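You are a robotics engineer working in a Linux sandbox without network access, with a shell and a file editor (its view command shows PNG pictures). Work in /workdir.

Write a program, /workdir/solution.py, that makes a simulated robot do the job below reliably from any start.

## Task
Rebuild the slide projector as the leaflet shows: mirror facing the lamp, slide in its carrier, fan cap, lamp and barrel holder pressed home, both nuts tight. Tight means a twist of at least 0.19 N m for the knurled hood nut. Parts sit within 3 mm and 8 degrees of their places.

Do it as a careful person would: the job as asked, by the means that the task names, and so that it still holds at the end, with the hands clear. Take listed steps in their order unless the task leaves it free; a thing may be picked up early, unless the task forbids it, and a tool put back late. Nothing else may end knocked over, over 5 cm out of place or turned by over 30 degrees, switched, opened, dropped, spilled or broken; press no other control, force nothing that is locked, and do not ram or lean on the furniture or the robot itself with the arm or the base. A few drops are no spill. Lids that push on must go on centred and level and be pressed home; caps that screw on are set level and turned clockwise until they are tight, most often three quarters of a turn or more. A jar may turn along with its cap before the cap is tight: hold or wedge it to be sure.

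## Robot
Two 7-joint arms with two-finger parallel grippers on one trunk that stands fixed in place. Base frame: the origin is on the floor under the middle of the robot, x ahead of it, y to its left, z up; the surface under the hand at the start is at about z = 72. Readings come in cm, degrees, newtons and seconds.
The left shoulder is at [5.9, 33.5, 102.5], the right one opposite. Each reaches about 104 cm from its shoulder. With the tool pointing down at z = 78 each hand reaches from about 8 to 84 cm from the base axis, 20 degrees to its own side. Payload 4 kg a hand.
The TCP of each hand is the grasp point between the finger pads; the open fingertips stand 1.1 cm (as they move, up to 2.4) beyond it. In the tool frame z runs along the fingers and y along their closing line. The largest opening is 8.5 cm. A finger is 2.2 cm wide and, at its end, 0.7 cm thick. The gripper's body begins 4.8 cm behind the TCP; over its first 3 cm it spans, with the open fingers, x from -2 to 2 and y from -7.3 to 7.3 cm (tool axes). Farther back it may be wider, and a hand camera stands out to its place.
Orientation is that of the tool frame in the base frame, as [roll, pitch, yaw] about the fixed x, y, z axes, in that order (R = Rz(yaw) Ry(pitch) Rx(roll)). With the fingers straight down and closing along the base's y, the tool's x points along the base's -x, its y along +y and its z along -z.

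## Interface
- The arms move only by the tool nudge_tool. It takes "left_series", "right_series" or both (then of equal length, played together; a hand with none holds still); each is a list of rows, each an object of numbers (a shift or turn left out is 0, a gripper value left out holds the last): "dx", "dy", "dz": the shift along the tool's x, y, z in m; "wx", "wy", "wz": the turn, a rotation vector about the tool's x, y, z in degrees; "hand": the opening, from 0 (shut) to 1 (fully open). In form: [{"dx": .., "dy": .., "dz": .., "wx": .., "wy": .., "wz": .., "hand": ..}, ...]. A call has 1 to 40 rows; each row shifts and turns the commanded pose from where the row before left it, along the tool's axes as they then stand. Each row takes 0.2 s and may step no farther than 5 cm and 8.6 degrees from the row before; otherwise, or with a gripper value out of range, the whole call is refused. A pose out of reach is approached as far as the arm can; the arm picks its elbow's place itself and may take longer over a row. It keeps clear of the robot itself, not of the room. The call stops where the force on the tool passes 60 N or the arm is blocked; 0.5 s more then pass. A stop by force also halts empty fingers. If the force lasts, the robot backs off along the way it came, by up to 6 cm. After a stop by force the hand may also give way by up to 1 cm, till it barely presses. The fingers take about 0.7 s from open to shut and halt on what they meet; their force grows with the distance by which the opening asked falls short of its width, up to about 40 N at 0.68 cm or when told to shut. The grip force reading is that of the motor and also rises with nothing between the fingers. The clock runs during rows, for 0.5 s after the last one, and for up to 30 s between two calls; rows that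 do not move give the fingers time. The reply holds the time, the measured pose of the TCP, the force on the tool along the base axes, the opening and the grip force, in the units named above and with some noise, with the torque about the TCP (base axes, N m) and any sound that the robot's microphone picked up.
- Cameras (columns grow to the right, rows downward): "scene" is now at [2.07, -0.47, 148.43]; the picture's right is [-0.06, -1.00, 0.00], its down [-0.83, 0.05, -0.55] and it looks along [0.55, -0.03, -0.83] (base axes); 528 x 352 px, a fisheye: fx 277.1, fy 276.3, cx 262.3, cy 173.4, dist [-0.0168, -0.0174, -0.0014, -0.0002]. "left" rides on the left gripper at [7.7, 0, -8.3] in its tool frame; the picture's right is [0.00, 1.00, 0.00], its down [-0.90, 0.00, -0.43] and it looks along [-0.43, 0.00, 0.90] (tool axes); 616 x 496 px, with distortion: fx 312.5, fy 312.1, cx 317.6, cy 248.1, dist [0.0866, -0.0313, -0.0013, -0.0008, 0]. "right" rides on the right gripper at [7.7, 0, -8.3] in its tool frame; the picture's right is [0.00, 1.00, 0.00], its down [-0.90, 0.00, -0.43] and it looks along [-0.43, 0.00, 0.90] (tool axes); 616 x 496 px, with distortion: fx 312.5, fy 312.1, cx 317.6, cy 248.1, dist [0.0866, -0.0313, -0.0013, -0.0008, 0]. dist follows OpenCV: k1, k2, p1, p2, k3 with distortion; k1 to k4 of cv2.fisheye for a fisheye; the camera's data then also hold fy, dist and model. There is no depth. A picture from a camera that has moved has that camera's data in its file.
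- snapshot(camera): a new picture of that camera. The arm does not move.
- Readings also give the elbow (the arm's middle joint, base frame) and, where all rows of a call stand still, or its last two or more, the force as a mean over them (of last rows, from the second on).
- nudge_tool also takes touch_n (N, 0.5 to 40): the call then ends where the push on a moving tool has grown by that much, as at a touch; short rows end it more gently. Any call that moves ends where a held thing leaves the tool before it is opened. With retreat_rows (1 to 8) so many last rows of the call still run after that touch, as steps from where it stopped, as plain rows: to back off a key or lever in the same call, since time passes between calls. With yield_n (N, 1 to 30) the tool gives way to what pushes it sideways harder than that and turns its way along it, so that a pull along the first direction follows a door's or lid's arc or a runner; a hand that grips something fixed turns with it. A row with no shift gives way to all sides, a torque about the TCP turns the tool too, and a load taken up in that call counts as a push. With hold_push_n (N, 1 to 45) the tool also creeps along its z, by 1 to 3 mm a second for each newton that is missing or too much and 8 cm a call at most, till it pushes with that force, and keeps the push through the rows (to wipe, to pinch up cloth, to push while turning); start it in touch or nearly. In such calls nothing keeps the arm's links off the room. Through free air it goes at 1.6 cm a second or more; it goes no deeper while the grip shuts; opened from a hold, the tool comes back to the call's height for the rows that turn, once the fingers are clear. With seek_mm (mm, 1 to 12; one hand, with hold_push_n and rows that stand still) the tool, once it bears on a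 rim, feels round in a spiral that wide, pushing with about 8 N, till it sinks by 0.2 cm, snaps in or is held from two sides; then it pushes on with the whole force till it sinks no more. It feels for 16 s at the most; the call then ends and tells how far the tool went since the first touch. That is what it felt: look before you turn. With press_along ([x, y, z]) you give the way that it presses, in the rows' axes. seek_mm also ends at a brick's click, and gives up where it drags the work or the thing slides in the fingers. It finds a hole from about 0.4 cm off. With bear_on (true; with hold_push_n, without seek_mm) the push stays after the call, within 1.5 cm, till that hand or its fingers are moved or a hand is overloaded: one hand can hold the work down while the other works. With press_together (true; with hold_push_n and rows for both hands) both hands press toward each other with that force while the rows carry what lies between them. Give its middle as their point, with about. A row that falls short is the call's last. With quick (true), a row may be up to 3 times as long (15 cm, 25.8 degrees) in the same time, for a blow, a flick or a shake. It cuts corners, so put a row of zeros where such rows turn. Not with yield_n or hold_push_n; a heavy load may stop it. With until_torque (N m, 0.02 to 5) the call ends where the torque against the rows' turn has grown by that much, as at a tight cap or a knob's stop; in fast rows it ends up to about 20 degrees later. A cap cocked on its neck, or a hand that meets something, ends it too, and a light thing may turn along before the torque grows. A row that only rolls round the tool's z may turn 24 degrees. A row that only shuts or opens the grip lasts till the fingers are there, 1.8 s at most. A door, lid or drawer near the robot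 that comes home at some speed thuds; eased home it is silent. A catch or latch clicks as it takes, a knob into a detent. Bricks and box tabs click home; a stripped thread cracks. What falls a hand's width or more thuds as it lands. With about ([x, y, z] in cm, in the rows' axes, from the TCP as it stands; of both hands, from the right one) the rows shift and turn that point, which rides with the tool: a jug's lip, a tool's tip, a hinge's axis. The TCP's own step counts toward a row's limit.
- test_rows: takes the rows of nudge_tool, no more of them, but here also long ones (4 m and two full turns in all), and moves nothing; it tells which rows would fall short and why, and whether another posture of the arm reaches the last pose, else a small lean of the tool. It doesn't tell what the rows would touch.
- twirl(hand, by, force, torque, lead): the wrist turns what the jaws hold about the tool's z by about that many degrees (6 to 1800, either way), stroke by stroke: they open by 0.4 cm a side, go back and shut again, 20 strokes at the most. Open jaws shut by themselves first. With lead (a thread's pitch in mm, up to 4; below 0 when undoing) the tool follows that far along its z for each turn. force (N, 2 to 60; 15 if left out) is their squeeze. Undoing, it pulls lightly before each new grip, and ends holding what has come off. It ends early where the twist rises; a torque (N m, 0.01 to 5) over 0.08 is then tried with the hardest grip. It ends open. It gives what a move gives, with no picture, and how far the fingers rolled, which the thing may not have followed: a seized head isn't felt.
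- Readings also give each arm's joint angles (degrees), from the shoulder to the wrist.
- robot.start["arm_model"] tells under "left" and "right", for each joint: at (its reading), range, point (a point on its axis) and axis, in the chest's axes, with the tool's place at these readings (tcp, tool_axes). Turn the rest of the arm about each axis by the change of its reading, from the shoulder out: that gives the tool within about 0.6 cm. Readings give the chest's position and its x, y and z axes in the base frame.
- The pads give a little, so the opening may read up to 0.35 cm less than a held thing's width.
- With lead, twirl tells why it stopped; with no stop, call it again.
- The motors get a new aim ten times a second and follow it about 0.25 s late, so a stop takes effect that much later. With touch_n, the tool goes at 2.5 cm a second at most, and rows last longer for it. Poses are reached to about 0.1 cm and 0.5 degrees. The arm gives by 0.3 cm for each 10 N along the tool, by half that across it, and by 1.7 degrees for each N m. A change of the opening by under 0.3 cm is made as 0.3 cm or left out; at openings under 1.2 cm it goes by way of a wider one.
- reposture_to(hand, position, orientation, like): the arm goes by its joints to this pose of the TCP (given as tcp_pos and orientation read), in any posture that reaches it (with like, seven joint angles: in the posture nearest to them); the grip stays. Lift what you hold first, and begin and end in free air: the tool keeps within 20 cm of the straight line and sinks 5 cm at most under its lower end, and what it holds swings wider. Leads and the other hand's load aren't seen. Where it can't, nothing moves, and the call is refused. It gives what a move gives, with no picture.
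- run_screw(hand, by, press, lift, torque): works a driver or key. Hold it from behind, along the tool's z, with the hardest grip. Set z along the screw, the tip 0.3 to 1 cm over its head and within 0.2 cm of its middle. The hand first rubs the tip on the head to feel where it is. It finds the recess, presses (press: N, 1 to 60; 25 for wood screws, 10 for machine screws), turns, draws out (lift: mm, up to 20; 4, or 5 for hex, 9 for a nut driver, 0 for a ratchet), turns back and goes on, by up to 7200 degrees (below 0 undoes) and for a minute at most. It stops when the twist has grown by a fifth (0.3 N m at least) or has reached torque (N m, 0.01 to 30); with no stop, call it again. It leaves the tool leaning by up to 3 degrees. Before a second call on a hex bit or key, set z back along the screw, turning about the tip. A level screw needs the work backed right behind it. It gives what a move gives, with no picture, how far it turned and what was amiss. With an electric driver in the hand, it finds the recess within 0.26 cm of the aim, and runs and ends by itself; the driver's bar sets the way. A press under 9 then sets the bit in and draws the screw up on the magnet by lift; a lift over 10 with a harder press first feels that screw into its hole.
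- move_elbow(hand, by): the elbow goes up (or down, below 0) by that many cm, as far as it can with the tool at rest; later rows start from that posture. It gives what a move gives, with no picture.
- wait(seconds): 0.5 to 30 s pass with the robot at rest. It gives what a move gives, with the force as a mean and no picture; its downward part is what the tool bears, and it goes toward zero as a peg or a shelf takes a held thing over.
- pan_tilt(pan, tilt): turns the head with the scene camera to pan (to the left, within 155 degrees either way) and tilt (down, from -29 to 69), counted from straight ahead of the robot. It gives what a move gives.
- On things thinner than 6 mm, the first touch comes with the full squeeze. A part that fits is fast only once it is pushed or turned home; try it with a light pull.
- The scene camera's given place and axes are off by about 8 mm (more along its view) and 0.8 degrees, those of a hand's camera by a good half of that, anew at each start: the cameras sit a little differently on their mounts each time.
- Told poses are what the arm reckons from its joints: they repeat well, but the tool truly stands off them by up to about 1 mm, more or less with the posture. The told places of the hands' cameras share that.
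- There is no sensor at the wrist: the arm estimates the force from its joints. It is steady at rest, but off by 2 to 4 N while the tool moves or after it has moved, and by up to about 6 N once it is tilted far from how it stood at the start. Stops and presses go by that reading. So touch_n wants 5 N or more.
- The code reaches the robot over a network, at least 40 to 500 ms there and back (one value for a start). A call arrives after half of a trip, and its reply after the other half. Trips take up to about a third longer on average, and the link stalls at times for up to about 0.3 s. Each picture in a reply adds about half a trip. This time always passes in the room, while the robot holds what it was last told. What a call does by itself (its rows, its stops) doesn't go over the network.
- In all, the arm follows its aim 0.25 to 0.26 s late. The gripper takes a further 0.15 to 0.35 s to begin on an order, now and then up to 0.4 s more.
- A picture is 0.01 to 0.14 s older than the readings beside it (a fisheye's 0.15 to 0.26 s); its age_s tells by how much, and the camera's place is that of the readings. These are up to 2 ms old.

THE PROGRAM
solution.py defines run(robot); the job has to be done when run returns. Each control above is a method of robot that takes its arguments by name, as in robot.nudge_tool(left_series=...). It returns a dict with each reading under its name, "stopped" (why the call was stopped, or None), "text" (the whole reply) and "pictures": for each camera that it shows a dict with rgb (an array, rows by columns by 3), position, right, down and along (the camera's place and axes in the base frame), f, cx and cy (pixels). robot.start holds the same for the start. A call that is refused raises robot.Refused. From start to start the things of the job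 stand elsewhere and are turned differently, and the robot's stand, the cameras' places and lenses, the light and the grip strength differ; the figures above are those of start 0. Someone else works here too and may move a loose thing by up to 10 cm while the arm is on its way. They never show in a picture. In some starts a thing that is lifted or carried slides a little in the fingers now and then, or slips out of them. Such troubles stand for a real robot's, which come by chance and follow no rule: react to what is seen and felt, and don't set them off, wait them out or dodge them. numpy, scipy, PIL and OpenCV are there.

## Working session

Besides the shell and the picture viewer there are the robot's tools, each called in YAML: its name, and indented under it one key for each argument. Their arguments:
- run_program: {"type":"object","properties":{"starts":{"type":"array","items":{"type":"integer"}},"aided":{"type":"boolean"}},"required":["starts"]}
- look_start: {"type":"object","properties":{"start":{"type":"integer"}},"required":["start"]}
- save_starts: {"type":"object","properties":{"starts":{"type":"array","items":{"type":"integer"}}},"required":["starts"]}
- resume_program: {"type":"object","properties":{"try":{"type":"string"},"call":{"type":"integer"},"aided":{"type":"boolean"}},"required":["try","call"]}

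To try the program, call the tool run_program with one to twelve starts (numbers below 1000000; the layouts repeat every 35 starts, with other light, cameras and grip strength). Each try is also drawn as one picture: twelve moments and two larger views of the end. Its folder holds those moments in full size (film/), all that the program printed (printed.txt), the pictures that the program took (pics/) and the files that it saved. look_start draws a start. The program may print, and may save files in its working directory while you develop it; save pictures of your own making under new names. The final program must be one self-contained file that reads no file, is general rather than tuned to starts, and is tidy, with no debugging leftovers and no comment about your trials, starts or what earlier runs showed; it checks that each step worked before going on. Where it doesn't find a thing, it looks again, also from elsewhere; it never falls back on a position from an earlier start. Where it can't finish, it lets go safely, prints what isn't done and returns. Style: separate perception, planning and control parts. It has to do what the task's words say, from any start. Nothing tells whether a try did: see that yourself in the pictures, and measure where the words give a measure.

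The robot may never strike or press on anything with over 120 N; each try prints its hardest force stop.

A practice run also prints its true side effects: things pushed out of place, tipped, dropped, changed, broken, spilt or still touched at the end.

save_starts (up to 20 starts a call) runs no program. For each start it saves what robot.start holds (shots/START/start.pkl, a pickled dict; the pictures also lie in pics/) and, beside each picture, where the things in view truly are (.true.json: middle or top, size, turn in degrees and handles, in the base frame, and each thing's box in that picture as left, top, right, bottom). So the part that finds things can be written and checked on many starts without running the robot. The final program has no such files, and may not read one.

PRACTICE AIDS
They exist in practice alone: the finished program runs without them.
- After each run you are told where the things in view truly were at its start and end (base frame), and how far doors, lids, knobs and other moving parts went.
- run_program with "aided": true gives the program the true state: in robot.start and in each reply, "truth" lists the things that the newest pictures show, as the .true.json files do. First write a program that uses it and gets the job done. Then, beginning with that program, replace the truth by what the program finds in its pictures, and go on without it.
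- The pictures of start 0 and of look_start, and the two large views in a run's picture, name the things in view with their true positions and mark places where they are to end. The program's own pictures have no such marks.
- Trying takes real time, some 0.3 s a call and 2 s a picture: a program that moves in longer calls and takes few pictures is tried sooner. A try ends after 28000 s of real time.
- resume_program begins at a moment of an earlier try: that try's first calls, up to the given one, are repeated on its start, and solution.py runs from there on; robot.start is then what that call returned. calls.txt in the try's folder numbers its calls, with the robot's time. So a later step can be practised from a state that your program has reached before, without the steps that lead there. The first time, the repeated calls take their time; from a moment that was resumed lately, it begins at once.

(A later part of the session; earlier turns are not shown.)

```bash
cd /workdir && cat src/40_search.py src/45_world.py src/50_kinematics.py
```

```text
# ======================================================================================
# Perception: the search for things
# ======================================================================================

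CELL = 0.5
BENCH_GRID = np.dstack(np.meshgrid(np.arange(20, 106, CELL), np.arange(-72, 72, CELL), indexing="ij"))


def relief(world, without):
    """The height of the table or of the known things on it, over the bench grid."""
    heights = np.full(BENCH_GRID.shape[:2], world.level, np.float32)
    for thing in world.known(without):
        points = apply(thing.pose, thing.kind.shape.cloud)
        cells = np.clip(np.round((points[:, :2] - BENCH_GRID[0, 0]) / CELL).astype(int), 0, np.subtract(heights.shape, 1))
        np.maximum.at(heights, tuple(cells.T), points[:, 2])
    return cv2.morphologyEx(heights, cv2.MORPH_CLOSE, np.ones((3, 3)))


def likely_places(thing, views, world, count):
    """The points on the relief over which the views show a patch of the thing's colour."""
    kind = thing.kind
    extent = np.ptp(np.vstack([s.points for s in kind.shape.solids if s.colour == kind.mark]), axis=0)
    ground = np.dstack([BENCH_GRID, relief(world, [thing])])
    total, weight = np.zeros((2, *ground.shape[:2]), np.float32)
    for view in views:
        window = Window(view, world, [thing], view.eye + view.pose[:3, 2], 1.0, 170)
        pixels = window.project(ground + Z * min(0.6 * extent.min(), 0.6 * extent[2])) + window.half
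        seen = sample(np.float32(window.visible), pixels) * (abs(pixels - window.half).max(-1) < window.half)
        total += seen * sample(np.maximum(window.evidence(kind.mark), 0), pixels)
        weight += seen
    width = 0.35 * np.sort(extent)[1] / CELL
    inner, outer = (cv2.GaussianBlur(total, (0, 0), w) / (cv2.GaussianBlur(weight, (0, 0), w) + 0.5) for w in (width, 2.5 * width))
    patches = inner - 1.3 * outer
    peaks = (patches == cv2.dilate(patches, np.ones((2 * int(2 * width) + 3,) * 2))) & (patches > max(0.005, 0.25 * patches.max()))
    peaks &= ground[..., 2] < relief(world, [thing, *world.loose()]) + 0.3
    return ground[peaks][np.argsort(-patches[peaks])[:count]]


def best_views(views, point, count):
    """The views that show the point largest, those in which the fingers hide it last."""
    def rank(view):
        around = point + 1.5 * np.vstack([np.eye(3)[:2], -np.eye(3)[:2], Z])
        return view.in_sight(around, [view.fingers]).mean() / np.linalg.norm(view.eye - point)
    ranks = [rank(view) for view in views]
    return [views[k] for k in np.argsort(ranks)[::-1][:count] if ranks[k] > 0]


def upright(down):
    """The least turn that makes this direction point down."""
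    axis = np.cross(down, -Z)
    return turn(unit(axis) if np.linalg.norm(axis) > 1e-6 else X, angle_between(down, -Z))


def resting_turns(kind):
    step = np.clip(60 / kind.shape.radius, 4, 15)
    return [turn(Z, yaw) @ upright(down) for down in kind.downs
            for yaw in np.arange(0, 360 / (kind.folds if abs(down[2]) > 0.999 else 1), step)]


def grain(shape):
    """The size of a pixel, in cm, that is fine enough for judging this shape by its colours."""
    return min(shape.radius / 16, 0.2 + shape.radius / 50)


def windows_on(thing, middle, views, world, margin):
    size = grain(thing.kind.shape)
    half = int(1.2 * (thing.kind.shape.radius + margin) / size)
    return [Window(view, world, [thing], middle, half * size / np.linalg.norm(view.eye - middle), half) for view in views]


def slide_stencils(thing, place, turns, views, world):
    """For each turn the resting pose near a place whose colours suit the views best; the best first."""
    shape = thing.kind.shape
    margin, half = min(0.6 * shape.radius + 0.8, 7), int(1.2 * shape.radius / grain(shape))
    middle = place + Z * shape.half_size.min()
    windows = windows_on(thing, middle, views, world, margin)
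    across = np.arange(-margin, margin, grain(shape))
    shifts = np.array(list(product(across, across, np.arange(-1.2, 1.21, 0.4)))).reshape(-1, 7, 3)
    pixels = [window.project(middle + shifts) + window.half - half for window in windows]
    worth = {colour: np.clip(np.mean(shape.skin[2] == colour), 0.01, 1) ** -0.5 for colour in shape.colours}
    found = []
    for rotation in turns:
        pose = pose_of(middle, rotation[:3, :3]) @ shift(*-shape.middle)
        rise = Z * (place[2] - apply(pose, shape.corners)[:, 2].min())
        score = 0
        for window, at in zip(windows, pixels):
            matches = sum(worth[colour] * cv2.matchTemplate(window.evidence(colour), stencil, cv2.TM_CCORR)
                          for colour, stencil in window.stencils(shape, pose, half).items())
            score = score + sample(matches, at + window.project(middle + rise))
        score = score * (1 - 0.12 * abs(shifts[..., 2]))
        found.append((score.max(), shift(*shifts.reshape(-1, 3)[score.argmax()] + rise) @ pose))
    return [pose for score, pose in sorted(found, key=lambda entry: -entry[0]) if score > 0]


def shortlist(poses, count):
    """The first few poses, and the first for each side that may be down."""
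    sides = [tuple(pose[2, :3].round(1) + 0.0) for pose in poses]
    return [pose for k, pose in enumerate(poses) if k < count or sides[k] not in sides[:k]]


def coarse_poses(thing, place, turns, views, world, count):
    """Slide the stencils twice, since their perspective is right only near where they start."""
    poses = slide_stencils(thing, place, turns, views, world)
    if poses:
        place = np.r_[apply(poses[0], thing.kind.shape.middle)[:2], place[2]]
        poses = slide_stencils(thing, place, shortlist(poses, 4 * count), views, world)
    return shortlist(poses, count)


def colour_agreement(thing, pose, views, world):
    """The mean evidence for the thing's colours where the pose puts them."""
    total = area = 0.0
    for window in windows_on(thing, apply(pose, thing.kind.shape.middle), views, world, 0):
        for colour, stencil in window.stencils(thing.kind.shape, pose).items():
            total, area = total + (stencil * window.evidence(colour)).sum(), area + (stencil * window.visible).sum()
    return total / (area + 10)


def footing(thing, pose, world):
    """Near 1 where the thing stands on the table or a fixture and reaches into nothing, else less."""
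    points = apply(pose, thing.kind.shape.cloud)
    gaps = {other: other.kind.shape.gap_to(apply(inverse(other.pose), points), 3) for other in world.known([thing])}
    afloat = min([points[:, 2].min() - world.level] + [gaps[other] for other in world.known([thing, *world.loose()])])
    return 1 / (1 + (max(abs(afloat), -min(gaps.values(), default=0)) / 0.9) ** 4)


def refine(thing, pose, views, world, spread=None):
    """Fit the edges from a rough pose, and weigh the colours and the footing there."""
    if not views:
        return Fit(pose, 0.0, 0.0)
    tilt = min(12, 40 / thing.kind.shape.radius ** 1.5)
    pixel = min(np.linalg.norm(view.eye - pose[:3, 3]) / view.focal[0] for view in views)
    reaches = np.geomspace(np.clip(0.6 / pixel, 6, 10), 2, 6)
    fit = fit_edges(thing.kind.shape, pose, views, spread or (1, 1, 0.5, tilt, tilt, 10), reaches, world.screens([thing]))
    fit.colours = colour_agreement(thing, fit.pose, views, world)
    if thing in world.loose():
        fit.footing = footing(thing, fit.pose, world)
    return fit


def best_of(fits):
    return max(fits, key=lambda fit: fit.merit, default=Fit(None, 0.0, 0.0))


def fit_near(thing, place, views, world):
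    """The best fit of the thing as it rests near a place."""
    views = best_views(views, place + Z, 3)
    poses = coarse_poses(thing, place, resting_turns(thing.kind), views, world, 5) if views else []
    return best_of(refine(thing, pose, views, world) for pose in poses)


def search(thing, views, world, refuted=()):
    """The best fit of the thing anywhere in the views but at the refuted places."""
    places = [place for place in likely_places(thing, views, world, 4 + len(refuted))
              if all(np.linalg.norm(place[:2] - other[:2]) > 2.5 for other in refuted)]
    fits = [fit_near(thing, place, views, world) for place in places[:4]]
    return best_of(fits)


def search_rack(plate, views, world):
    """The best fit of a plate in the free slots of the rack."""
    taken = [thing.pose[:3, 3] for thing in world.known([plate])]
    slots = [world.rack.pose @ slot for slot in RACK_SLOTS]
    slots = [slot for slot in slots if all(np.linalg.norm(slot[:3, 3] - other) > 1 for other in taken)]
    return best_of(refine(plate, slot, best_views(views, slot[:3, 3], 3), world, (0.2, 0.2, 0.1, 1, 2, 2)) for slot in slots)


def disc_contrast(thing, face, radii, view, world):
    """How much a disc on a face, whose z is its normal, stands out from its rim; None if that is hidden."""
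    circle = rotations(Z, np.arange(0, 360, 10)) @ X
    rings = apply(face, np.multiply.outer(radii, circle))
    seen = np.all([view.in_sight(ring, [view.fingers, *world.screens([thing])]) for ring in rings], 0)
    if seen.sum() < 6 or unit(view.eye - face[:3, 3]) @ face[:3, 2] < 0.25:
        return None
    disc, rim = np.log(sample(view.soft, view.project(rings[:, seen])) + 8)
    return np.median(abs(disc - rim).max(-1))


def is_reversed(part, views, world):
    """Whether the mirror's pane or the cap's hole is on the other side than its pose says."""
    if part.kind is MIRROR:
        faces, radii, usual = [turn(Y, 90 * side) @ shift(z=0.32) for side in (1, -1)], (1.6, 2.2), 0.2
    elif part.kind is CAP:
        faces, radii, usual = [turn(X, 180), shift(z=1.18)], (0.1, 0.55), 0.4
    else:
        return False
    votes = 0.0
    for (face, side), view in product(zip(faces, (1, -1)), views):
        contrast = disc_contrast(part, part.pose @ face, radii, view, world)
        votes += 0 if contrast is None else side * (contrast - usual)
    return votes < 0


def reverse(part, world):
    """Note that the part is the other way round; the plates in the rack all face the same way."""
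    middle = shift(*part.kind.shape.middle)
    flip = middle @ turn(X, 180) @ inverse(middle) if part.kind is CAP else turn(Z, 180)
    for thing in world.known():
        if thing is part or thing.carrier is part.carrier is world.rack:
            thing.pose = thing.pose @ flip


def settled(kind, pose):
    """The pose without the slight tilt by which it may differ from one of rest."""
    down = -pose[2, :3]
    rests = [np.r_[np.hypot(*d[:2]) * unit(down[:2]), d[2]] for d in kind.downs] if kind.rolls else [*np.eye(3), *-np.eye(3)]
    rest = min(rests, key=lambda d: angle_between(d, down))
    if angle_between(rest, down) > 3 + 6 / kind.shape.radius:
        return pose
    middle = shift(*apply(pose, kind.shape.middle))
    return middle @ upright(pose[:3, :3] @ rest) @ inverse(middle) @ pose


def fit_in_hand(part, hold, view, world):
    """The part's pose in the tool's frame; it may have slid between the pads, most likely up or down."""
    shape, up = part.kind.shape, view.tool[2, :3] * (1, 0, 1)
    to_middle, pinch = shift(*shape.middle), shift(z=fingertip(view.gap) - 0.8)
    middle = apply(hold, shape.middle)
    swing = np.r_[np.cross(np.radians(Y), middle - pinch[:3, 3]), Y] * (4 if shape.radius > 2 else 2)
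    farther = np.r_[0.03 * (middle - view.camera.mount[:3, 3]), 0, 0, 0]

    def fit_from(start, play, reaches):
        """One view tells distance poorly, so what only looks nearer or farther is not counted as a move."""
        ways = np.vstack([np.diag((play, 0.04, play, 1, 1, 1)), np.r_[play * up, 0, 0, 0], swing, farther])
        fit = fit_edges(shape, start, [view.from_tool()], ways, reaches)
        fit.colours = colour_agreement(part, view.tool @ fit.pose, [view], world)
        share = farther @ np.linalg.solve(ways.T @ ways, offset_between(start @ to_middle, fit.pose @ to_middle))
        fit.pose = shift(*-share * farther[:3]) @ fit.pose
        return fit

    fit = fit_from(hold, 0.08, (8, 6, 4, 3, 2, 2))
    if fit.support < 0.6:
        slid = best_of(fit_from(shift(*rise * up) @ pinch @ turn(Y, pitch) @ inverse(pinch) @ hold, 0.25, (10, 7, 5, 3, 2, 2))
                       for rise, pitch in product((-1, -0.5, 0, 0.5, 1), (-12, 0, 12)))
        if slid.support > fit.support + 0.08:
            return slid
    return fit


def turn_to_pins(lamp, views, world):
    """The lamp's pose, turned about its axis to where the views show its pins."""
    scores = []
    for angle in range(0, 180, 2):
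        pose, score = lamp.pose @ turn(Z, angle), 0.0
        screens = [(LAMP_BODY, pose, 0.02), *world.screens([lamp])]
        for view in views:
            fit = fit_edges(LAMP_PINS, pose, [view], (0.03, 0.03, 0.03, 0.01, 0.01, 0.01), (2,), screens)
            score += fit.support * fit.seen / (fit.seen + 15)
        scores.append(score)
    return lamp.pose @ turn(Z, 2 * gaussian_filter1d(scores, 1.5, mode="wrap").argmax())


def find_leaflet(views, world):
    """The leaflet stands behind the base; it only matters as something to keep clear of."""
    pose = world.base.pose @ shift(3, 32)
    near = best_views(views, apply(pose, (0, -10, 2)), 4)
    turns = [turn(Z, yaw) @ pose for yaw in range(-6, 7, 2)]
    pose = (coarse_poses(world.leaflet, pose[:3, 3], turns, near, world, 2) + [pose])[0]
    pose[2, 3] = world.level
    return fit_edges(LEAFLET.shape, pose, near, (2, 2, 0.01, 0.01, 0.01, 2), (12, 9, 6, 4)).pose


# ======================================================================================
# Perception: what is believed about the bench
# ======================================================================================

@dataclass(eq=False)
class Thing:
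    """One thing on the bench; it has no pose while it is unseen or in a hand."""
    kind: Kind
    pose: np.ndarray = None
    carrier: object = None      # the base or the rack, if it sits in one of them
    fast: bool = False          # it has been pressed home or screwed tight

    @property
    def middle(self):
        return apply(self.pose, self.kind.shape.middle)


class World:
    def __init__(self):
        self.level = 72.0
        self.bench, self.leaflet, self.base, self.board, self.rack = map(Thing, (BENCH, LEAFLET, BASE, BOARD, RACK))
        self.parts = [Thing(kind) for kind in (HOOD, *PLATES, WHEEL, CARRIER, HOLDER, LAMP, BARREL, CAP, NUT, NUT)]

    def known(self, without=()):
        return [thing for thing in (self.leaflet, self.base, self.board, self.rack, *self.parts)
                if thing.pose is not None and thing not in without]

    def loose(self):
        return [part for part in self.parts if part.carrier is None]

    def screens(self, without=()):
        """The known things, as they hide others."""
        return [(thing.kind.shape, thing.pose, -0.03) for thing in self.known(without)]

    def move(self, thing, pose):
        """Note a thing's new pose, and that of the parts that sit in it."""
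        for part in self.known():
            if part.carrier is thing:
                part.pose = pose @ inverse(thing.pose) @ part.pose
        thing.pose = pose


# ======================================================================================
# Planning: arm kinematics
# ======================================================================================

ARM_ROLLS = np.array([-25.0, 0, -50, 25, -75, -100])      # values of the third joint that are tried


def rotations(axis, degrees):
    """Rotation matrices about one axis for an array of angles."""
    cross = np.cross(np.eye(3), axis)
    angles = np.radians(degrees)[..., None, None]
    return np.eye(3) + np.sin(angles) * cross + (1 - np.cos(angles)) * (cross @ cross)


def wrapped(degrees):
    return (degrees + 180) % 360 - 180


class Kinematics:
    """An arm with a shoulder, an elbow and a ball wrist, built from the robot's own model."""

    def __init__(self, model, chest):
        self.limits = np.array(model["range"], float)
        self.axes, self.points = unit(model["axis"]) @ chest[:3, :3].T, apply(chest, model["point"])
        self.tool = chest @ pose_of(model["tcp"], Rotation.from_matrix(np.transpose(model["tool_axes"])).as_matrix())
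        links = self.links(-np.array([model["at"]], float))[0]
        self.axes = np.einsum("jab,jb->ja", links[:, :3, :3], self.axes)
        self.points = np.einsum("jab,jb->ja", links[:, :3, :3], self.points) + links[:, :3, 3]
        self.tool = links[6] @ self.tool
        self.wrist_in_tool = apply(inverse(self.tool), self.points[5])

    def links(self, joints):
        """How far the link after each joint has moved from where it is at zero angles."""
        links = np.tile(np.eye(4), joints.shape + (1, 1))
        for j in range(joints.shape[1]):
            links[:, j, :3, :3] = rotations(self.axes[j], joints[:, j])
            links[:, j, :3, 3] = self.points[j] - links[:, j, :3, :3] @ self.points[j]
            if j:
                links[:, j] = links[:, j - 1] @ links[:, j]
        return links

    def forward(self, joints):
        return self.links(np.atleast_2d(joints))[:, 6] @ self.tool

    def place_wrists(self, wrists, rolls):
        """The first four joints that bring the wrist to these points, and the miss."""
        away = wrists - self.points[1]
        bend = 2 * np.degrees(np.arccos(np.clip(np.linalg.norm(away, axis=1) / 74, 0, 0.99)))
        slope = np.degrees(np.arctan2(np.hypot(away[:, 0], away[:, 1]), away[:, 2]))
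        heading = np.degrees(np.arctan2(away[:, 1], away[:, 0])) * self.axes[0, 2]
        joints = np.c_[heading, slope - 0.43 * bend * np.cos(np.radians(rolls)), rolls, bend]
        for _ in range(9):
            links = self.links(joints)
            turns = links[:, :, :3, :3]
            reached = turns[:, 3] @ self.points[5] + links[:, 3, :3, 3]
            levers = reached[:, None] - np.einsum("njab,jb->nja", turns, self.points[:4]) - links[:, :, :3, 3]
            motion = np.radians(np.cross(np.einsum("njab,jb->nja", turns, self.axes[:4]), levers))[:, (0, 1, 3)]
            miss = wrists - reached
            step = np.linalg.solve(motion @ motion.transpose(0, 2, 1) + 1e-4 * np.eye(3), motion @ miss[..., None])
            joints[:, (0, 1, 3)] += np.clip(step[..., 0], -20, 20)
        return joints, np.linalg.norm(miss, axis=1)

    def solve(self, poses):
        """For each pose the handiest joint angles and their cost, infinite where out of reach."""
        poses = np.repeat(np.reshape(poses, (-1, 4, 4)), len(ARM_ROLLS), 0)
        wrists = poses[:, :3, :3] @ self.wrist_in_tool + poses[:, :3, 3]
        arm, miss = self.place_wrists(wrists, np.resize(ARM_ROLLS, len(poses)))
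        rest = self.links(arm)[:, 3, :3, :3].transpose(0, 2, 1) @ poses[:, :3, :3] @ self.tool[:3, :3].T
        basis = np.column_stack([np.cross(self.axes[5], self.axes[4]), self.axes[5], self.axes[4]])
        m = basis.T @ rest @ basis
        wrist = np.degrees([np.arctan2(m[:, 1, 2], m[:, 0, 2]), np.arccos(np.clip(m[:, 2, 2], -1, 1)),
                            np.arctan2(m[:, 2, 1], -m[:, 2, 0]) * np.sign(self.axes[6] @ self.axes[4])]).T
        joints = wrapped(np.c_[arm, wrist])
        margins = np.minimum(joints - self.limits[:, 0], self.limits[:, 1] - joints)
        margins[:, 5] = np.minimum(margins[:, 5], joints[:, 5] - 8)
        costs = (((joints[:, 2] - ARM_ROLLS[0]) / 60) ** 2 + (np.maximum(22 - margins, 0) ** 2).sum(1) / 150
                 + (joints[:, 4] / 110) ** 2 + (joints[:, 6] / 220) ** 2)
        costs[(miss > 0.05) | (margins.min(1) < 4) | (wrists[:, 0] < 20)] = np.inf
        costs, joints = costs.reshape(-1, len(ARM_ROLLS)), joints.reshape(-1, len(ARM_ROLLS), 7)
        rows, best = np.arange(len(costs)), costs.argmin(1)
        return joints[rows, best], costs[rows, best]
```

```bash
cd /workdir && cat src/55_ways.py src/60_grasps.py src/70_arm.py
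```

```text
# ======================================================================================
# Planning: clearances, ways and viewpoints
# ======================================================================================

SMALL_MOVE = 35         # joint travel up to which the tool goes in a straight line


class Obstacles:
    """The bench and the known things, less some, for judging clearances."""

    def __init__(self, world, without=()):
        self.level, self.bench = world.level, world.bench.pose
        clouds = [apply(thing.pose, thing.kind.shape.cloud) for thing in world.known(without)]
        if self.bench is not None:
            clouds.append(apply(self.bench, BENCH.shape.outline[0]))
        self.points = np.vstack(clouds + [np.zeros((1, 3))])

    def clearance(self, shape, pose, enough, floor_bonus=0.0):
        """The gap between a posed shape and all else, counted up to enough."""
        corners = apply(pose, shape.corners)
        least = min(enough, corners[:, 2].min() - self.level + floor_bonus)
        if self.bench is not None:
            least = min(least, BENCH.shape.distance(apply(inverse(self.bench), corners)).min())
        near = self.points[self.points[:, 2] > corners[:, 2].min() - enough]
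        return min(least, shape.gap_to(apply(inverse(pose), near), enough))


def between(start, end, shares):
    offset = offset_between(start, end)
    return [offset_by(start, offset * share) for share in shares]


def raised(pose, height):
    return shift(z=height) @ pose


def leg_clearance(kinematics, obstacles, body, start, end, enough):
    """The least clearance on the way between two (pose, joints) stops."""
    if abs(end[1] - start[1]).max() <= SMALL_MOVE:
        distance, angle = apart(start[0], end[0])
        poses = between(start[0], end[0], np.linspace(0, 1, 2 + int(distance / 1.5 + angle / 8)))
    else:
        poses = kinematics.forward(np.linspace(start[1], end[1], 2 + int(abs(end[1] - start[1]).max() / 3)))
    least = enough
    for pose in poses:
        least = min(least, obstacles.clearance(body, pose, enough))
        if least < 0:
            break
    return least


def plan_way(kinematics, obstacles, body, start, end):
    """The (pose, joints) stops that take the body to the end, over and round the obstacles."""
    def aloft(stop, z, inward):
        back = unit((kinematics.points[1] - stop[0][:3, 3]) * (1, 1, 0)) * inward
        pose = shift(*back[:2], z - stop[0][2, 3]) @ stop[0]
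        joints, costs = kinematics.solve(pose)
        if apart(pose, stop[0])[0] < 0.5:
            return []
        return [(pose, joints[0])] if np.isfinite(costs[0]) else [None]

    wanted = 2.5
    at_ends = [obstacles.clearance(body, stop[0], wanted) - 0.15 for stop in (start, end)]
    top = max(start[0][2, 3], end[0][2, 3])
    detours = sorted(product((0, 4, 8, 13, 19), (0, 6, 14), (0, 6, 14)), key=sum)
    best, best_spare = [end], -np.inf
    for detour in [None, *detours]:
        vias = [] if detour is None else aloft(start, top + detour[0], detour[1]) + aloft(end, top + detour[0], detour[2])
        if any(via is None for via in vias):
            continue
        stops, spare = [start, *vias, end], 0
        for a, b in zip(stops, stops[1:]):
            needed = wanted - 0.2
            if abs(b[1] - a[1]).max() <= SMALL_MOVE:
                needed = min(1.5, at_ends[0] if a is start else wanted, at_ends[1] if b is end else wanted)
            spare = min(spare, leg_clearance(kinematics, obstacles, body, a, b, wanted) - needed)
            if spare <= best_spare:
                break
        if spare > best_spare:
            best, best_spare = stops[1:], spare
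        if spare >= 0:
            break
    return best if best_spare > -1 else None


def viewing_pose(target, distance, heading, dip):
    """The tool's pose for a look at the target along a heading, dipping below level."""
    camera = turn(Z, heading) @ turn(Y, 90 + dip) @ turn(Z, 90) @ shift(z=-distance)
    return shift(*target) @ camera @ inverse(CAMERA_IN_TOOL)


def handiest(arm, poses, extra_costs, accept):
    """The accepted pose that is cheapest to reach and to stand at, or None."""
    joints, costs = arm.kinematics.solve(poses)
    costs = costs + extra_costs + abs(joints - arm.joints).max(1) / 120
    return next((poses[k] for k in costs.argsort() if np.isfinite(costs[k]) and accept(poses[k])), None)


def plan_look(arm, world, thing, earlier, distance):
    """A pose for a clear, close look at the thing from another side than the earlier views.

    A plate is looked at from both faces and the lamp from both flanks.
    """
    obstacles, screens = Obstacles(world), world.screens([thing])
    points = apply(thing.pose, thing.kind.shape.cloud[::len(thing.kind.shape.cloud) // 24])
    side = unit(np.cross(thing.pose[:3, 2], Z)) if thing.kind is LAMP else thing.pose[:3, 0]
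    poses, costs = [], []
    for heading, dip, farther in product(range(0, 360, 30), (55, 70, 85, 105), (0, 6)):
        poses.append(viewing_pose(thing.middle, distance + farther, heading, dip))
        eye = apply(poses[-1], CAMERA_IN_TOOL[:3, 3])
        novelty = min([40] + [angle_between(eye - thing.middle, view.eye - thing.middle) for view in earlier])
        costs.append(((40 - novelty) / 12) ** 2 + ((dip - 65) / 30) ** 2 + farther / 6 + 6 * hidden(eye, points, screens).mean())
        if thing.kind in (*PLATES, LAMP):
            facings = [unit(point - thing.middle) @ side for point in (eye, *[view.eye for view in earlier])]
            costs[-1] += 15 * max(0.45 - (-np.sign(facings[-1]) * facings[0] if earlier else abs(facings[0])), 0)
    return handiest(arm, np.array(poses), np.array(costs), lambda pose: obstacles.clearance(gripper(FULL_GAP), pose, 2.5) >= 2.5)


# ======================================================================================
# Planning: grasps and transfers
# ======================================================================================

# Where on the pad a part may be taken: sideways, behind the tip, and the cost of that.
PAD_SPOTS = ((0, 1.1, 0.0), (0, 0.55, 0.4), (0.62, 0.48, 0.9), (-0.62, 0.48, 0.9))
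PICK_PLAY, RELEASE_PLAY = 1.2, 0.7      # how much wider than the part the fingers open
HOVER = 6.0                             # the height from which a part is approached
HANDY = 11.0                            # transfers that cost more are worth a regrasp


@dataclass
class Transfer:
    """One hand takes a part up and puts it down; hold is the part's pose in the tool's frame."""
    arm: object
    hold: np.ndarray
    width: float
    start: np.ndarray
    goal: np.ndarray
    cost: float


@lru_cache(maxsize=None)
def grasps_of(kind):
    """Tool poses in the part's frame, with their widths and costs."""
    tools, widths, costs = [], [], []
    for pinch, flip in product(kind.pinches, (1,) if kind.folds % 2 == 0 else (1, -1)):
        y = flip * np.asarray(pinch.across)
        for z in rotations(y, np.arange(0, 360, 15)) @ (X if y[2] else -Z):
            for (rank, point), (x, depth, cost) in product(enumerate(pinch.points), PAD_SPOTS):
                tools.append(pose_of(point, np.column_stack([np.cross(y, z), y, z])) @ shift(-x, 0, depth - fingertip(pinch.width)))
                end_on = unit(apply(tools[-1], CAMERA_IN_TOOL[:3, 3]) - kind.shape.middle)[2]
                widths.append(pinch.width)
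                costs.append(pinch.cost + cost + 0.3 * rank + 10 * max(end_on - 0.82, 0))
    return np.array(tools), np.array(widths), np.array(costs)


def leaning_costs(tools, widths, level):
    """The cost of tilting the tool; it may neither point up nor dig its pads into the table."""
    lean = np.degrees(np.arccos(np.clip(-tools[..., 2, 2], -1, 1)))
    corners = (tools[..., 2, 3] + tools[..., 2, 2] * (fingertip(widths) - 0.48) - 0.62 * abs(tools[..., 2, 0])
               - abs(tools[..., 2, 1]) * (widths / 2 + 1) - 0.48)
    costs = lean / 30 + (lean / 60) ** 2 + (lean / 65) ** 6 + (tools[..., 2, 1] / 0.25) ** 2
    return np.where((lean < 76) & (corners > level + 0.05), costs, np.inf)


class Station:
    """The ways in which a hand can stand at a part that has a certain pose."""

    def __init__(self, arms, kind, pose, obstacles, play, coaxial=False):
        tools, self.widths, _ = grasps_of(kind)
        self.arms, self.poses, self.obstacles, self.play = arms, pose @ np.array(kind.alike), obstacles, play
        self.tools = self.poses @ tools[:, None]
        self.costs = leaning_costs(self.tools, self.widths[:, None], obstacles.level)
        if coaxial:
            self.costs[(tools[:, 2, 2] > -0.999) | tools[:, :2, 3].round(2).any(1)] = np.inf
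        self.at_least = self.costs.min(1)       # for each grasp; it grows as more is worked out
        self.crowding, self.offers = lru_cache(maxsize=None)(self.crowding), lru_cache(maxsize=None)(self.offers)

    def tilt_from(self, other):
        """By how much the part has to be tilted to stand as at the other station."""
        return angle_between(self.poses[:, 2, :3], other.poses[0, 2, :3]).min()

    def crowding(self, grasp, member):
        """The cost of the least clearance as the hand comes down or goes up."""
        tool, width, least = self.tools[grasp, member], self.widths[grasp], 0.8
        for gap, height in ((width + self.play, 0), (width, 0), *product([width + self.play], (1.5, 3, 4.5, HOVER))):
            least = self.obstacles.clearance(gripper(gap), raised(tool, height), least, floor_bonus=0.3)
            if least < 0.15:
                return np.inf
        return 6 * (0.8 - least) ** 2

    def offer(self, arm, grasp):
        """The cost of the cheapest of the part's alike poses for this arm and grasp, and that pose."""
        members = np.flatnonzero(np.isfinite(self.costs[grasp]))
        tools = self.tools[grasp, members]
        joints, costs = arm.kinematics.solve(np.vstack([tools, raised(tools, HOVER + 2)]))
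        smooth = np.ptp(joints.reshape(2, -1, 7), axis=0).max(1) < 45
        costs = np.where(smooth, self.costs[grasp, members] + costs.reshape(2, -1).max(0), np.inf)
        costs += (np.maximum(-arm.outward * tools[:, 1, 3], 0) / 20) ** 2 + 0.3 * arm.parked
        best = (np.inf, 0)
        for k in costs.argsort():
            if costs[k] < best[0]:
                best = min(best, (costs[k] + self.crowding(grasp, members[k]), members[k]))
        return best[0], self.poses[best[1]]

    def offers(self, grasp):
        offers = [self.offer(arm, grasp) for arm in self.arms]
        self.at_least[grasp] = min(cost for cost, _ in offers)
        return offers


@lru_cache(maxsize=None)
def fits_hand(kind, grasp):
    """Whether the pads alone meet the part."""
    tools, widths, _ = grasps_of(kind)
    return gripper(widths[grasp] + 0.5).gap_to(apply(inverse(tools[grasp]), kind.shape.cloud), 0.2) > 0.12


def cheapest_transfer(kind, source, target, bound=40.0):
    """The handiest way to take the part from one station to another, if one costs under the bound."""
    tools, widths, costs = grasps_of(kind)
    at_least = costs + source.at_least + target.at_least
    best = None
    for grasp in at_least.argsort():
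        if at_least[grasp] + 0.3 > bound:
            break
        if not fits_hand(kind, grasp) or min(cost for cost, _ in source.offers(grasp)) == np.inf:
            continue
        for arm, (picking, start), (placing, goal) in zip(source.arms, source.offers(grasp), target.offers(grasp)):
            if costs[grasp] + picking + placing < bound:
                bound = costs[grasp] + picking + placing
                best = Transfer(arm, inverse(tools[grasp]), widths[grasp], start, goal, bound)
    return best


def free_places(world, without, count):
    """Roomy places on the table that are easy to reach."""
    ground = np.dstack([BENCH_GRID, np.full(BENCH_GRID.shape[:2], world.level + 0.5)])
    on_kits = BENCH.shape.distance(apply(inverse(world.bench.pose), ground.reshape(-1, 3))).reshape(ground.shape[:2]) < 0.2
    free = (relief(world, without) < world.level + 0.1) & ~on_kits & (ground[..., 0] > 28)
    room = CELL * cv2.distanceTransform(np.uint8(free), cv2.DIST_L2, 5)
    appeal = np.minimum(room, 5 + room / 2) - 0.15 * np.linalg.norm(BENCH_GRID - (52, 0), axis=2) - 20 * (room < 5)
    places = []
    for _ in range(count):
        places.append(np.r_[BENCH_GRID.reshape(-1, 2)[appeal.argmax()], world.level])
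        appeal[np.linalg.norm(BENCH_GRID - places[-1][:2], axis=2) < 18] = -np.inf
    return places


def lying_at(kind, rotation, place):
    """The pose of a part that rests, so turned, with its middle over a place."""
    pose = shift(*place) @ pose_of(rotation=rotation[:3, :3]) @ shift(*-kind.shape.middle)
    return raised(pose, place[2] - apply(pose, kind.shape.corners)[:, 2].min())


def resting_poses(part, world):
    """The poses in which the part can be left on a free piece of the table."""
    kind = part.kind
    return [lying_at(kind, turn(Z, yaw) @ upright(down), place)
            for place, down in product(free_places(world, [part], 2), kind.downs + kind.tips)
            for yaw in ((0,) if kind.folds > 2 and abs(down[2]) > 0.999 else (0, 180, 90, 270, 45, 135, 225, 315))]


def plan_transfer(arms, world, part, goal, coaxial):
    """The transfer to the goal or, where that is awkward, to a pose on the table that is better to start from.

    Returns the transfer, or None, and whether it ends at the goal.
    """
    kind, obstacles = part.kind, Obstacles(world, [part])
    source = Station(arms, kind, part.pose, obstacles, PICK_PLAY)
    target = Station(arms, kind, goal, obstacles, RELEASE_PLAY, coaxial)
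    direct = best = cheapest_transfer(kind, source, target)
    if direct and direct.cost <= HANDY:
        return direct, True
    bound = (direct.cost if direct else 40) - 3
    stopovers = [Station(arms, kind, rest, obstacles, PICK_PLAY) for rest in resting_poses(part, world)]
    for stopover in stopovers:
        second = cheapest_transfer(kind, stopover, target, min(bound, HANDY))
        first = second and cheapest_transfer(kind, source, stopover, (bound - second.cost) / 0.5)
        if first:
            best, bound = first, second.cost + 0.5 * first.cost - 0.5
            if max(first.cost, second.cost) < HANDY:
                break
    if best is None:
        nearer = [stopover for stopover in stopovers if stopover.tilt_from(target) < source.tilt_from(target) + 10]
        nearer.sort(key=lambda stopover: round(stopover.tilt_from(target)))
        best = next(filter(None, (cheapest_transfer(kind, source, stopover) for stopover in nearer)), None)
    return best, best is direct


def trial_offsets(kind, tool):
    """The small shifts and turns by which to aim anew when a part catches on a rim; the likeliest first."""
    steps = np.array([np.r_[0.13 * unit(np.cross(tool[:3, 1], Z)), 0, 0, 0], np.r_[0.13 * tool[:2, 1], 0, 0, 0, 0], np.r_[0, 0, 0, 5 * Z]])
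    counts = np.array(list(product((0, 1, -1, 2, -2), (0, 1, -1), (0, 1, -1) if kind is LAMP else (0,))))
    return counts[np.argsort(counts ** 2 @ (1, 1.6, 1.3), kind="stable")[:15]] @ steps


def plan_rest(arm, world):
    """A pose in which the part, as it is held, can be left on the table; failing that, one just over it."""
    kind, obstacles = arm.load.kind, Obstacles(world)
    rests = np.array([rest @ alike for rest in resting_poses(arm.load, world) for alike in kind.alike])
    tools, hand = rests @ inverse(arm.hold), gripper(arm.width + RELEASE_PLAY)
    tool = handiest(arm, tools, leaning_costs(tools, arm.width, world.level),
                    lambda pose: obstacles.clearance(hand, pose, 0.2, floor_bonus=0.3) >= 0.2)
    if tool is None:
        tool = pose_of(free_places(world, [], 1)[0], arm.pose[:3, :3])
        tool = raised(tool, world.level - apply(tool, arm.body.corners)[:, 2].min())
    return tool @ arm.hold


# ======================================================================================
# Control: one arm
# ======================================================================================

class Setback(Exception):
    """Something did not go as planned; the step can be tried afresh."""


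class Arm:
    """Turns poses into the robot's calls and keeps the latest readings."""

    def __init__(self, robot, side):
        self.robot, self.side, self.reply = robot, side, robot.start
        chest = pose_of(robot.start["chest position"], np.transpose(robot.start["chest axes"]))
        self.kinematics = Kinematics(robot.start["arm_model"][side], chest)
        self.outward = np.sign(self.kinematics.points[1, 1])
        self.camera = Camera()
        self.aim = self.pose        # the commanded pose, to which rows add
        self.parked = False
        self.load = None            # the thing in the fingers
        self.hold = None            # its pose in the tool's frame
        self.width = None           # its width between the pads

    def reading(self, name):
        return np.array(self.reply[f"{self.side}_{name}"], float)

    @property
    def pose(self):
        return pose_of(self.reading("tcp_pos"), Rotation.from_euler("xyz", self.reading("orientation"), degrees=True).as_matrix())

    @property
    def joints(self):
        return self.reading("joint angles")

    @property
    def gap(self):
        return float(self.reading("finger_gap"))

    @property
    def stopped(self):
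        return self.reply.get("stopped")

    @property
    def holding(self):
        return self.load is not None and abs(self.gap - self.width + 0.1) < 0.5

    @property
    def body(self):
        """The hand and what it holds, in the tool's frame."""
        hand = gripper(self.gap)
        return Shape(hand.solids + moved(self.hold, self.load.kind.shape.solids), 1.0) if self.load else hand

    def call(self, control, aim, **arguments):
        """Run a control; the robot drops its commanded pose where it did not get there."""
        try:
            self.reply = getattr(self.robot, control)(**arguments)
        except self.robot.Refused as refusal:
            raise Setback(f"the robot refused a move ({refusal})") from refusal
        arrived = aim is not None and not self.stopped and np.all(np.less(apart(aim, self.pose), (0.35, 1.2)))
        self.aim = aim if arrived else self.pose
        return arrived

    def rows(self, rows, aim, **options):
        return self.call("nudge_tool", aim, **{f"{self.side}_series": rows}, **options)

    def straight(self, pose, step=4.0, rest=0, gap=None, **options):
        """Go in a straight line, step cm a row, and rest for some rows; tells if it arrived."""
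        distance, angle = apart(self.aim, pose)
        count = min(40 - rest, max(1, int(np.ceil(max(distance / step, angle / 7)))))
        poses = between(self.aim, pose, np.linspace(0, 1, count + 1))
        rows = []
        for before, after in zip(poses, poses[1:]):
            local = inverse(before) @ after
            rows.append(dict(zip(("dx", "dy", "dz", "wx", "wy", "wz"), map(float, (*local[:3, 3] / 100, *rotation_vector(local))))))
        if gap is not None:
            rows[0]["hand"] = float(np.clip(gap / FULL_GAP, 0, 1))
        return self.rows(rows + [{}] * rest, pose, **options)

    def go(self, pose, joints):
        """Go to a pose in free air: by a straight line if it is near, else by the joints, at need in two halves."""
        near = abs(joints - self.joints).max() <= SMALL_MOVE
        if near and self.straight(pose):
            return True
        if near and self.stopped:
            return False
        orientation = Rotation.from_matrix(pose[:3, :3]).as_euler("xyz", degrees=True)
        try:
            return self.call("reposture_to", pose, hand=self.side, position=pose[:3, 3].tolist(),
                             orientation=orientation.tolist(), like=joints.tolist())
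        except Setback:
            if near:
                return False
        halfway = (self.joints + joints) / 2
        return self.go(self.kinematics.forward(halfway)[0], halfway) and self.go(pose, joints)

    def set_gap(self, gap):
        self.rows([{"hand": float(np.clip(gap / FULL_GAP, 0, 1))}], self.aim)

    def look(self):
        self.rows([{}], self.aim)
        return View(self.robot.snapshot(camera=self.side)["pictures"][self.side], self.camera, self.pose, self.gap)
```

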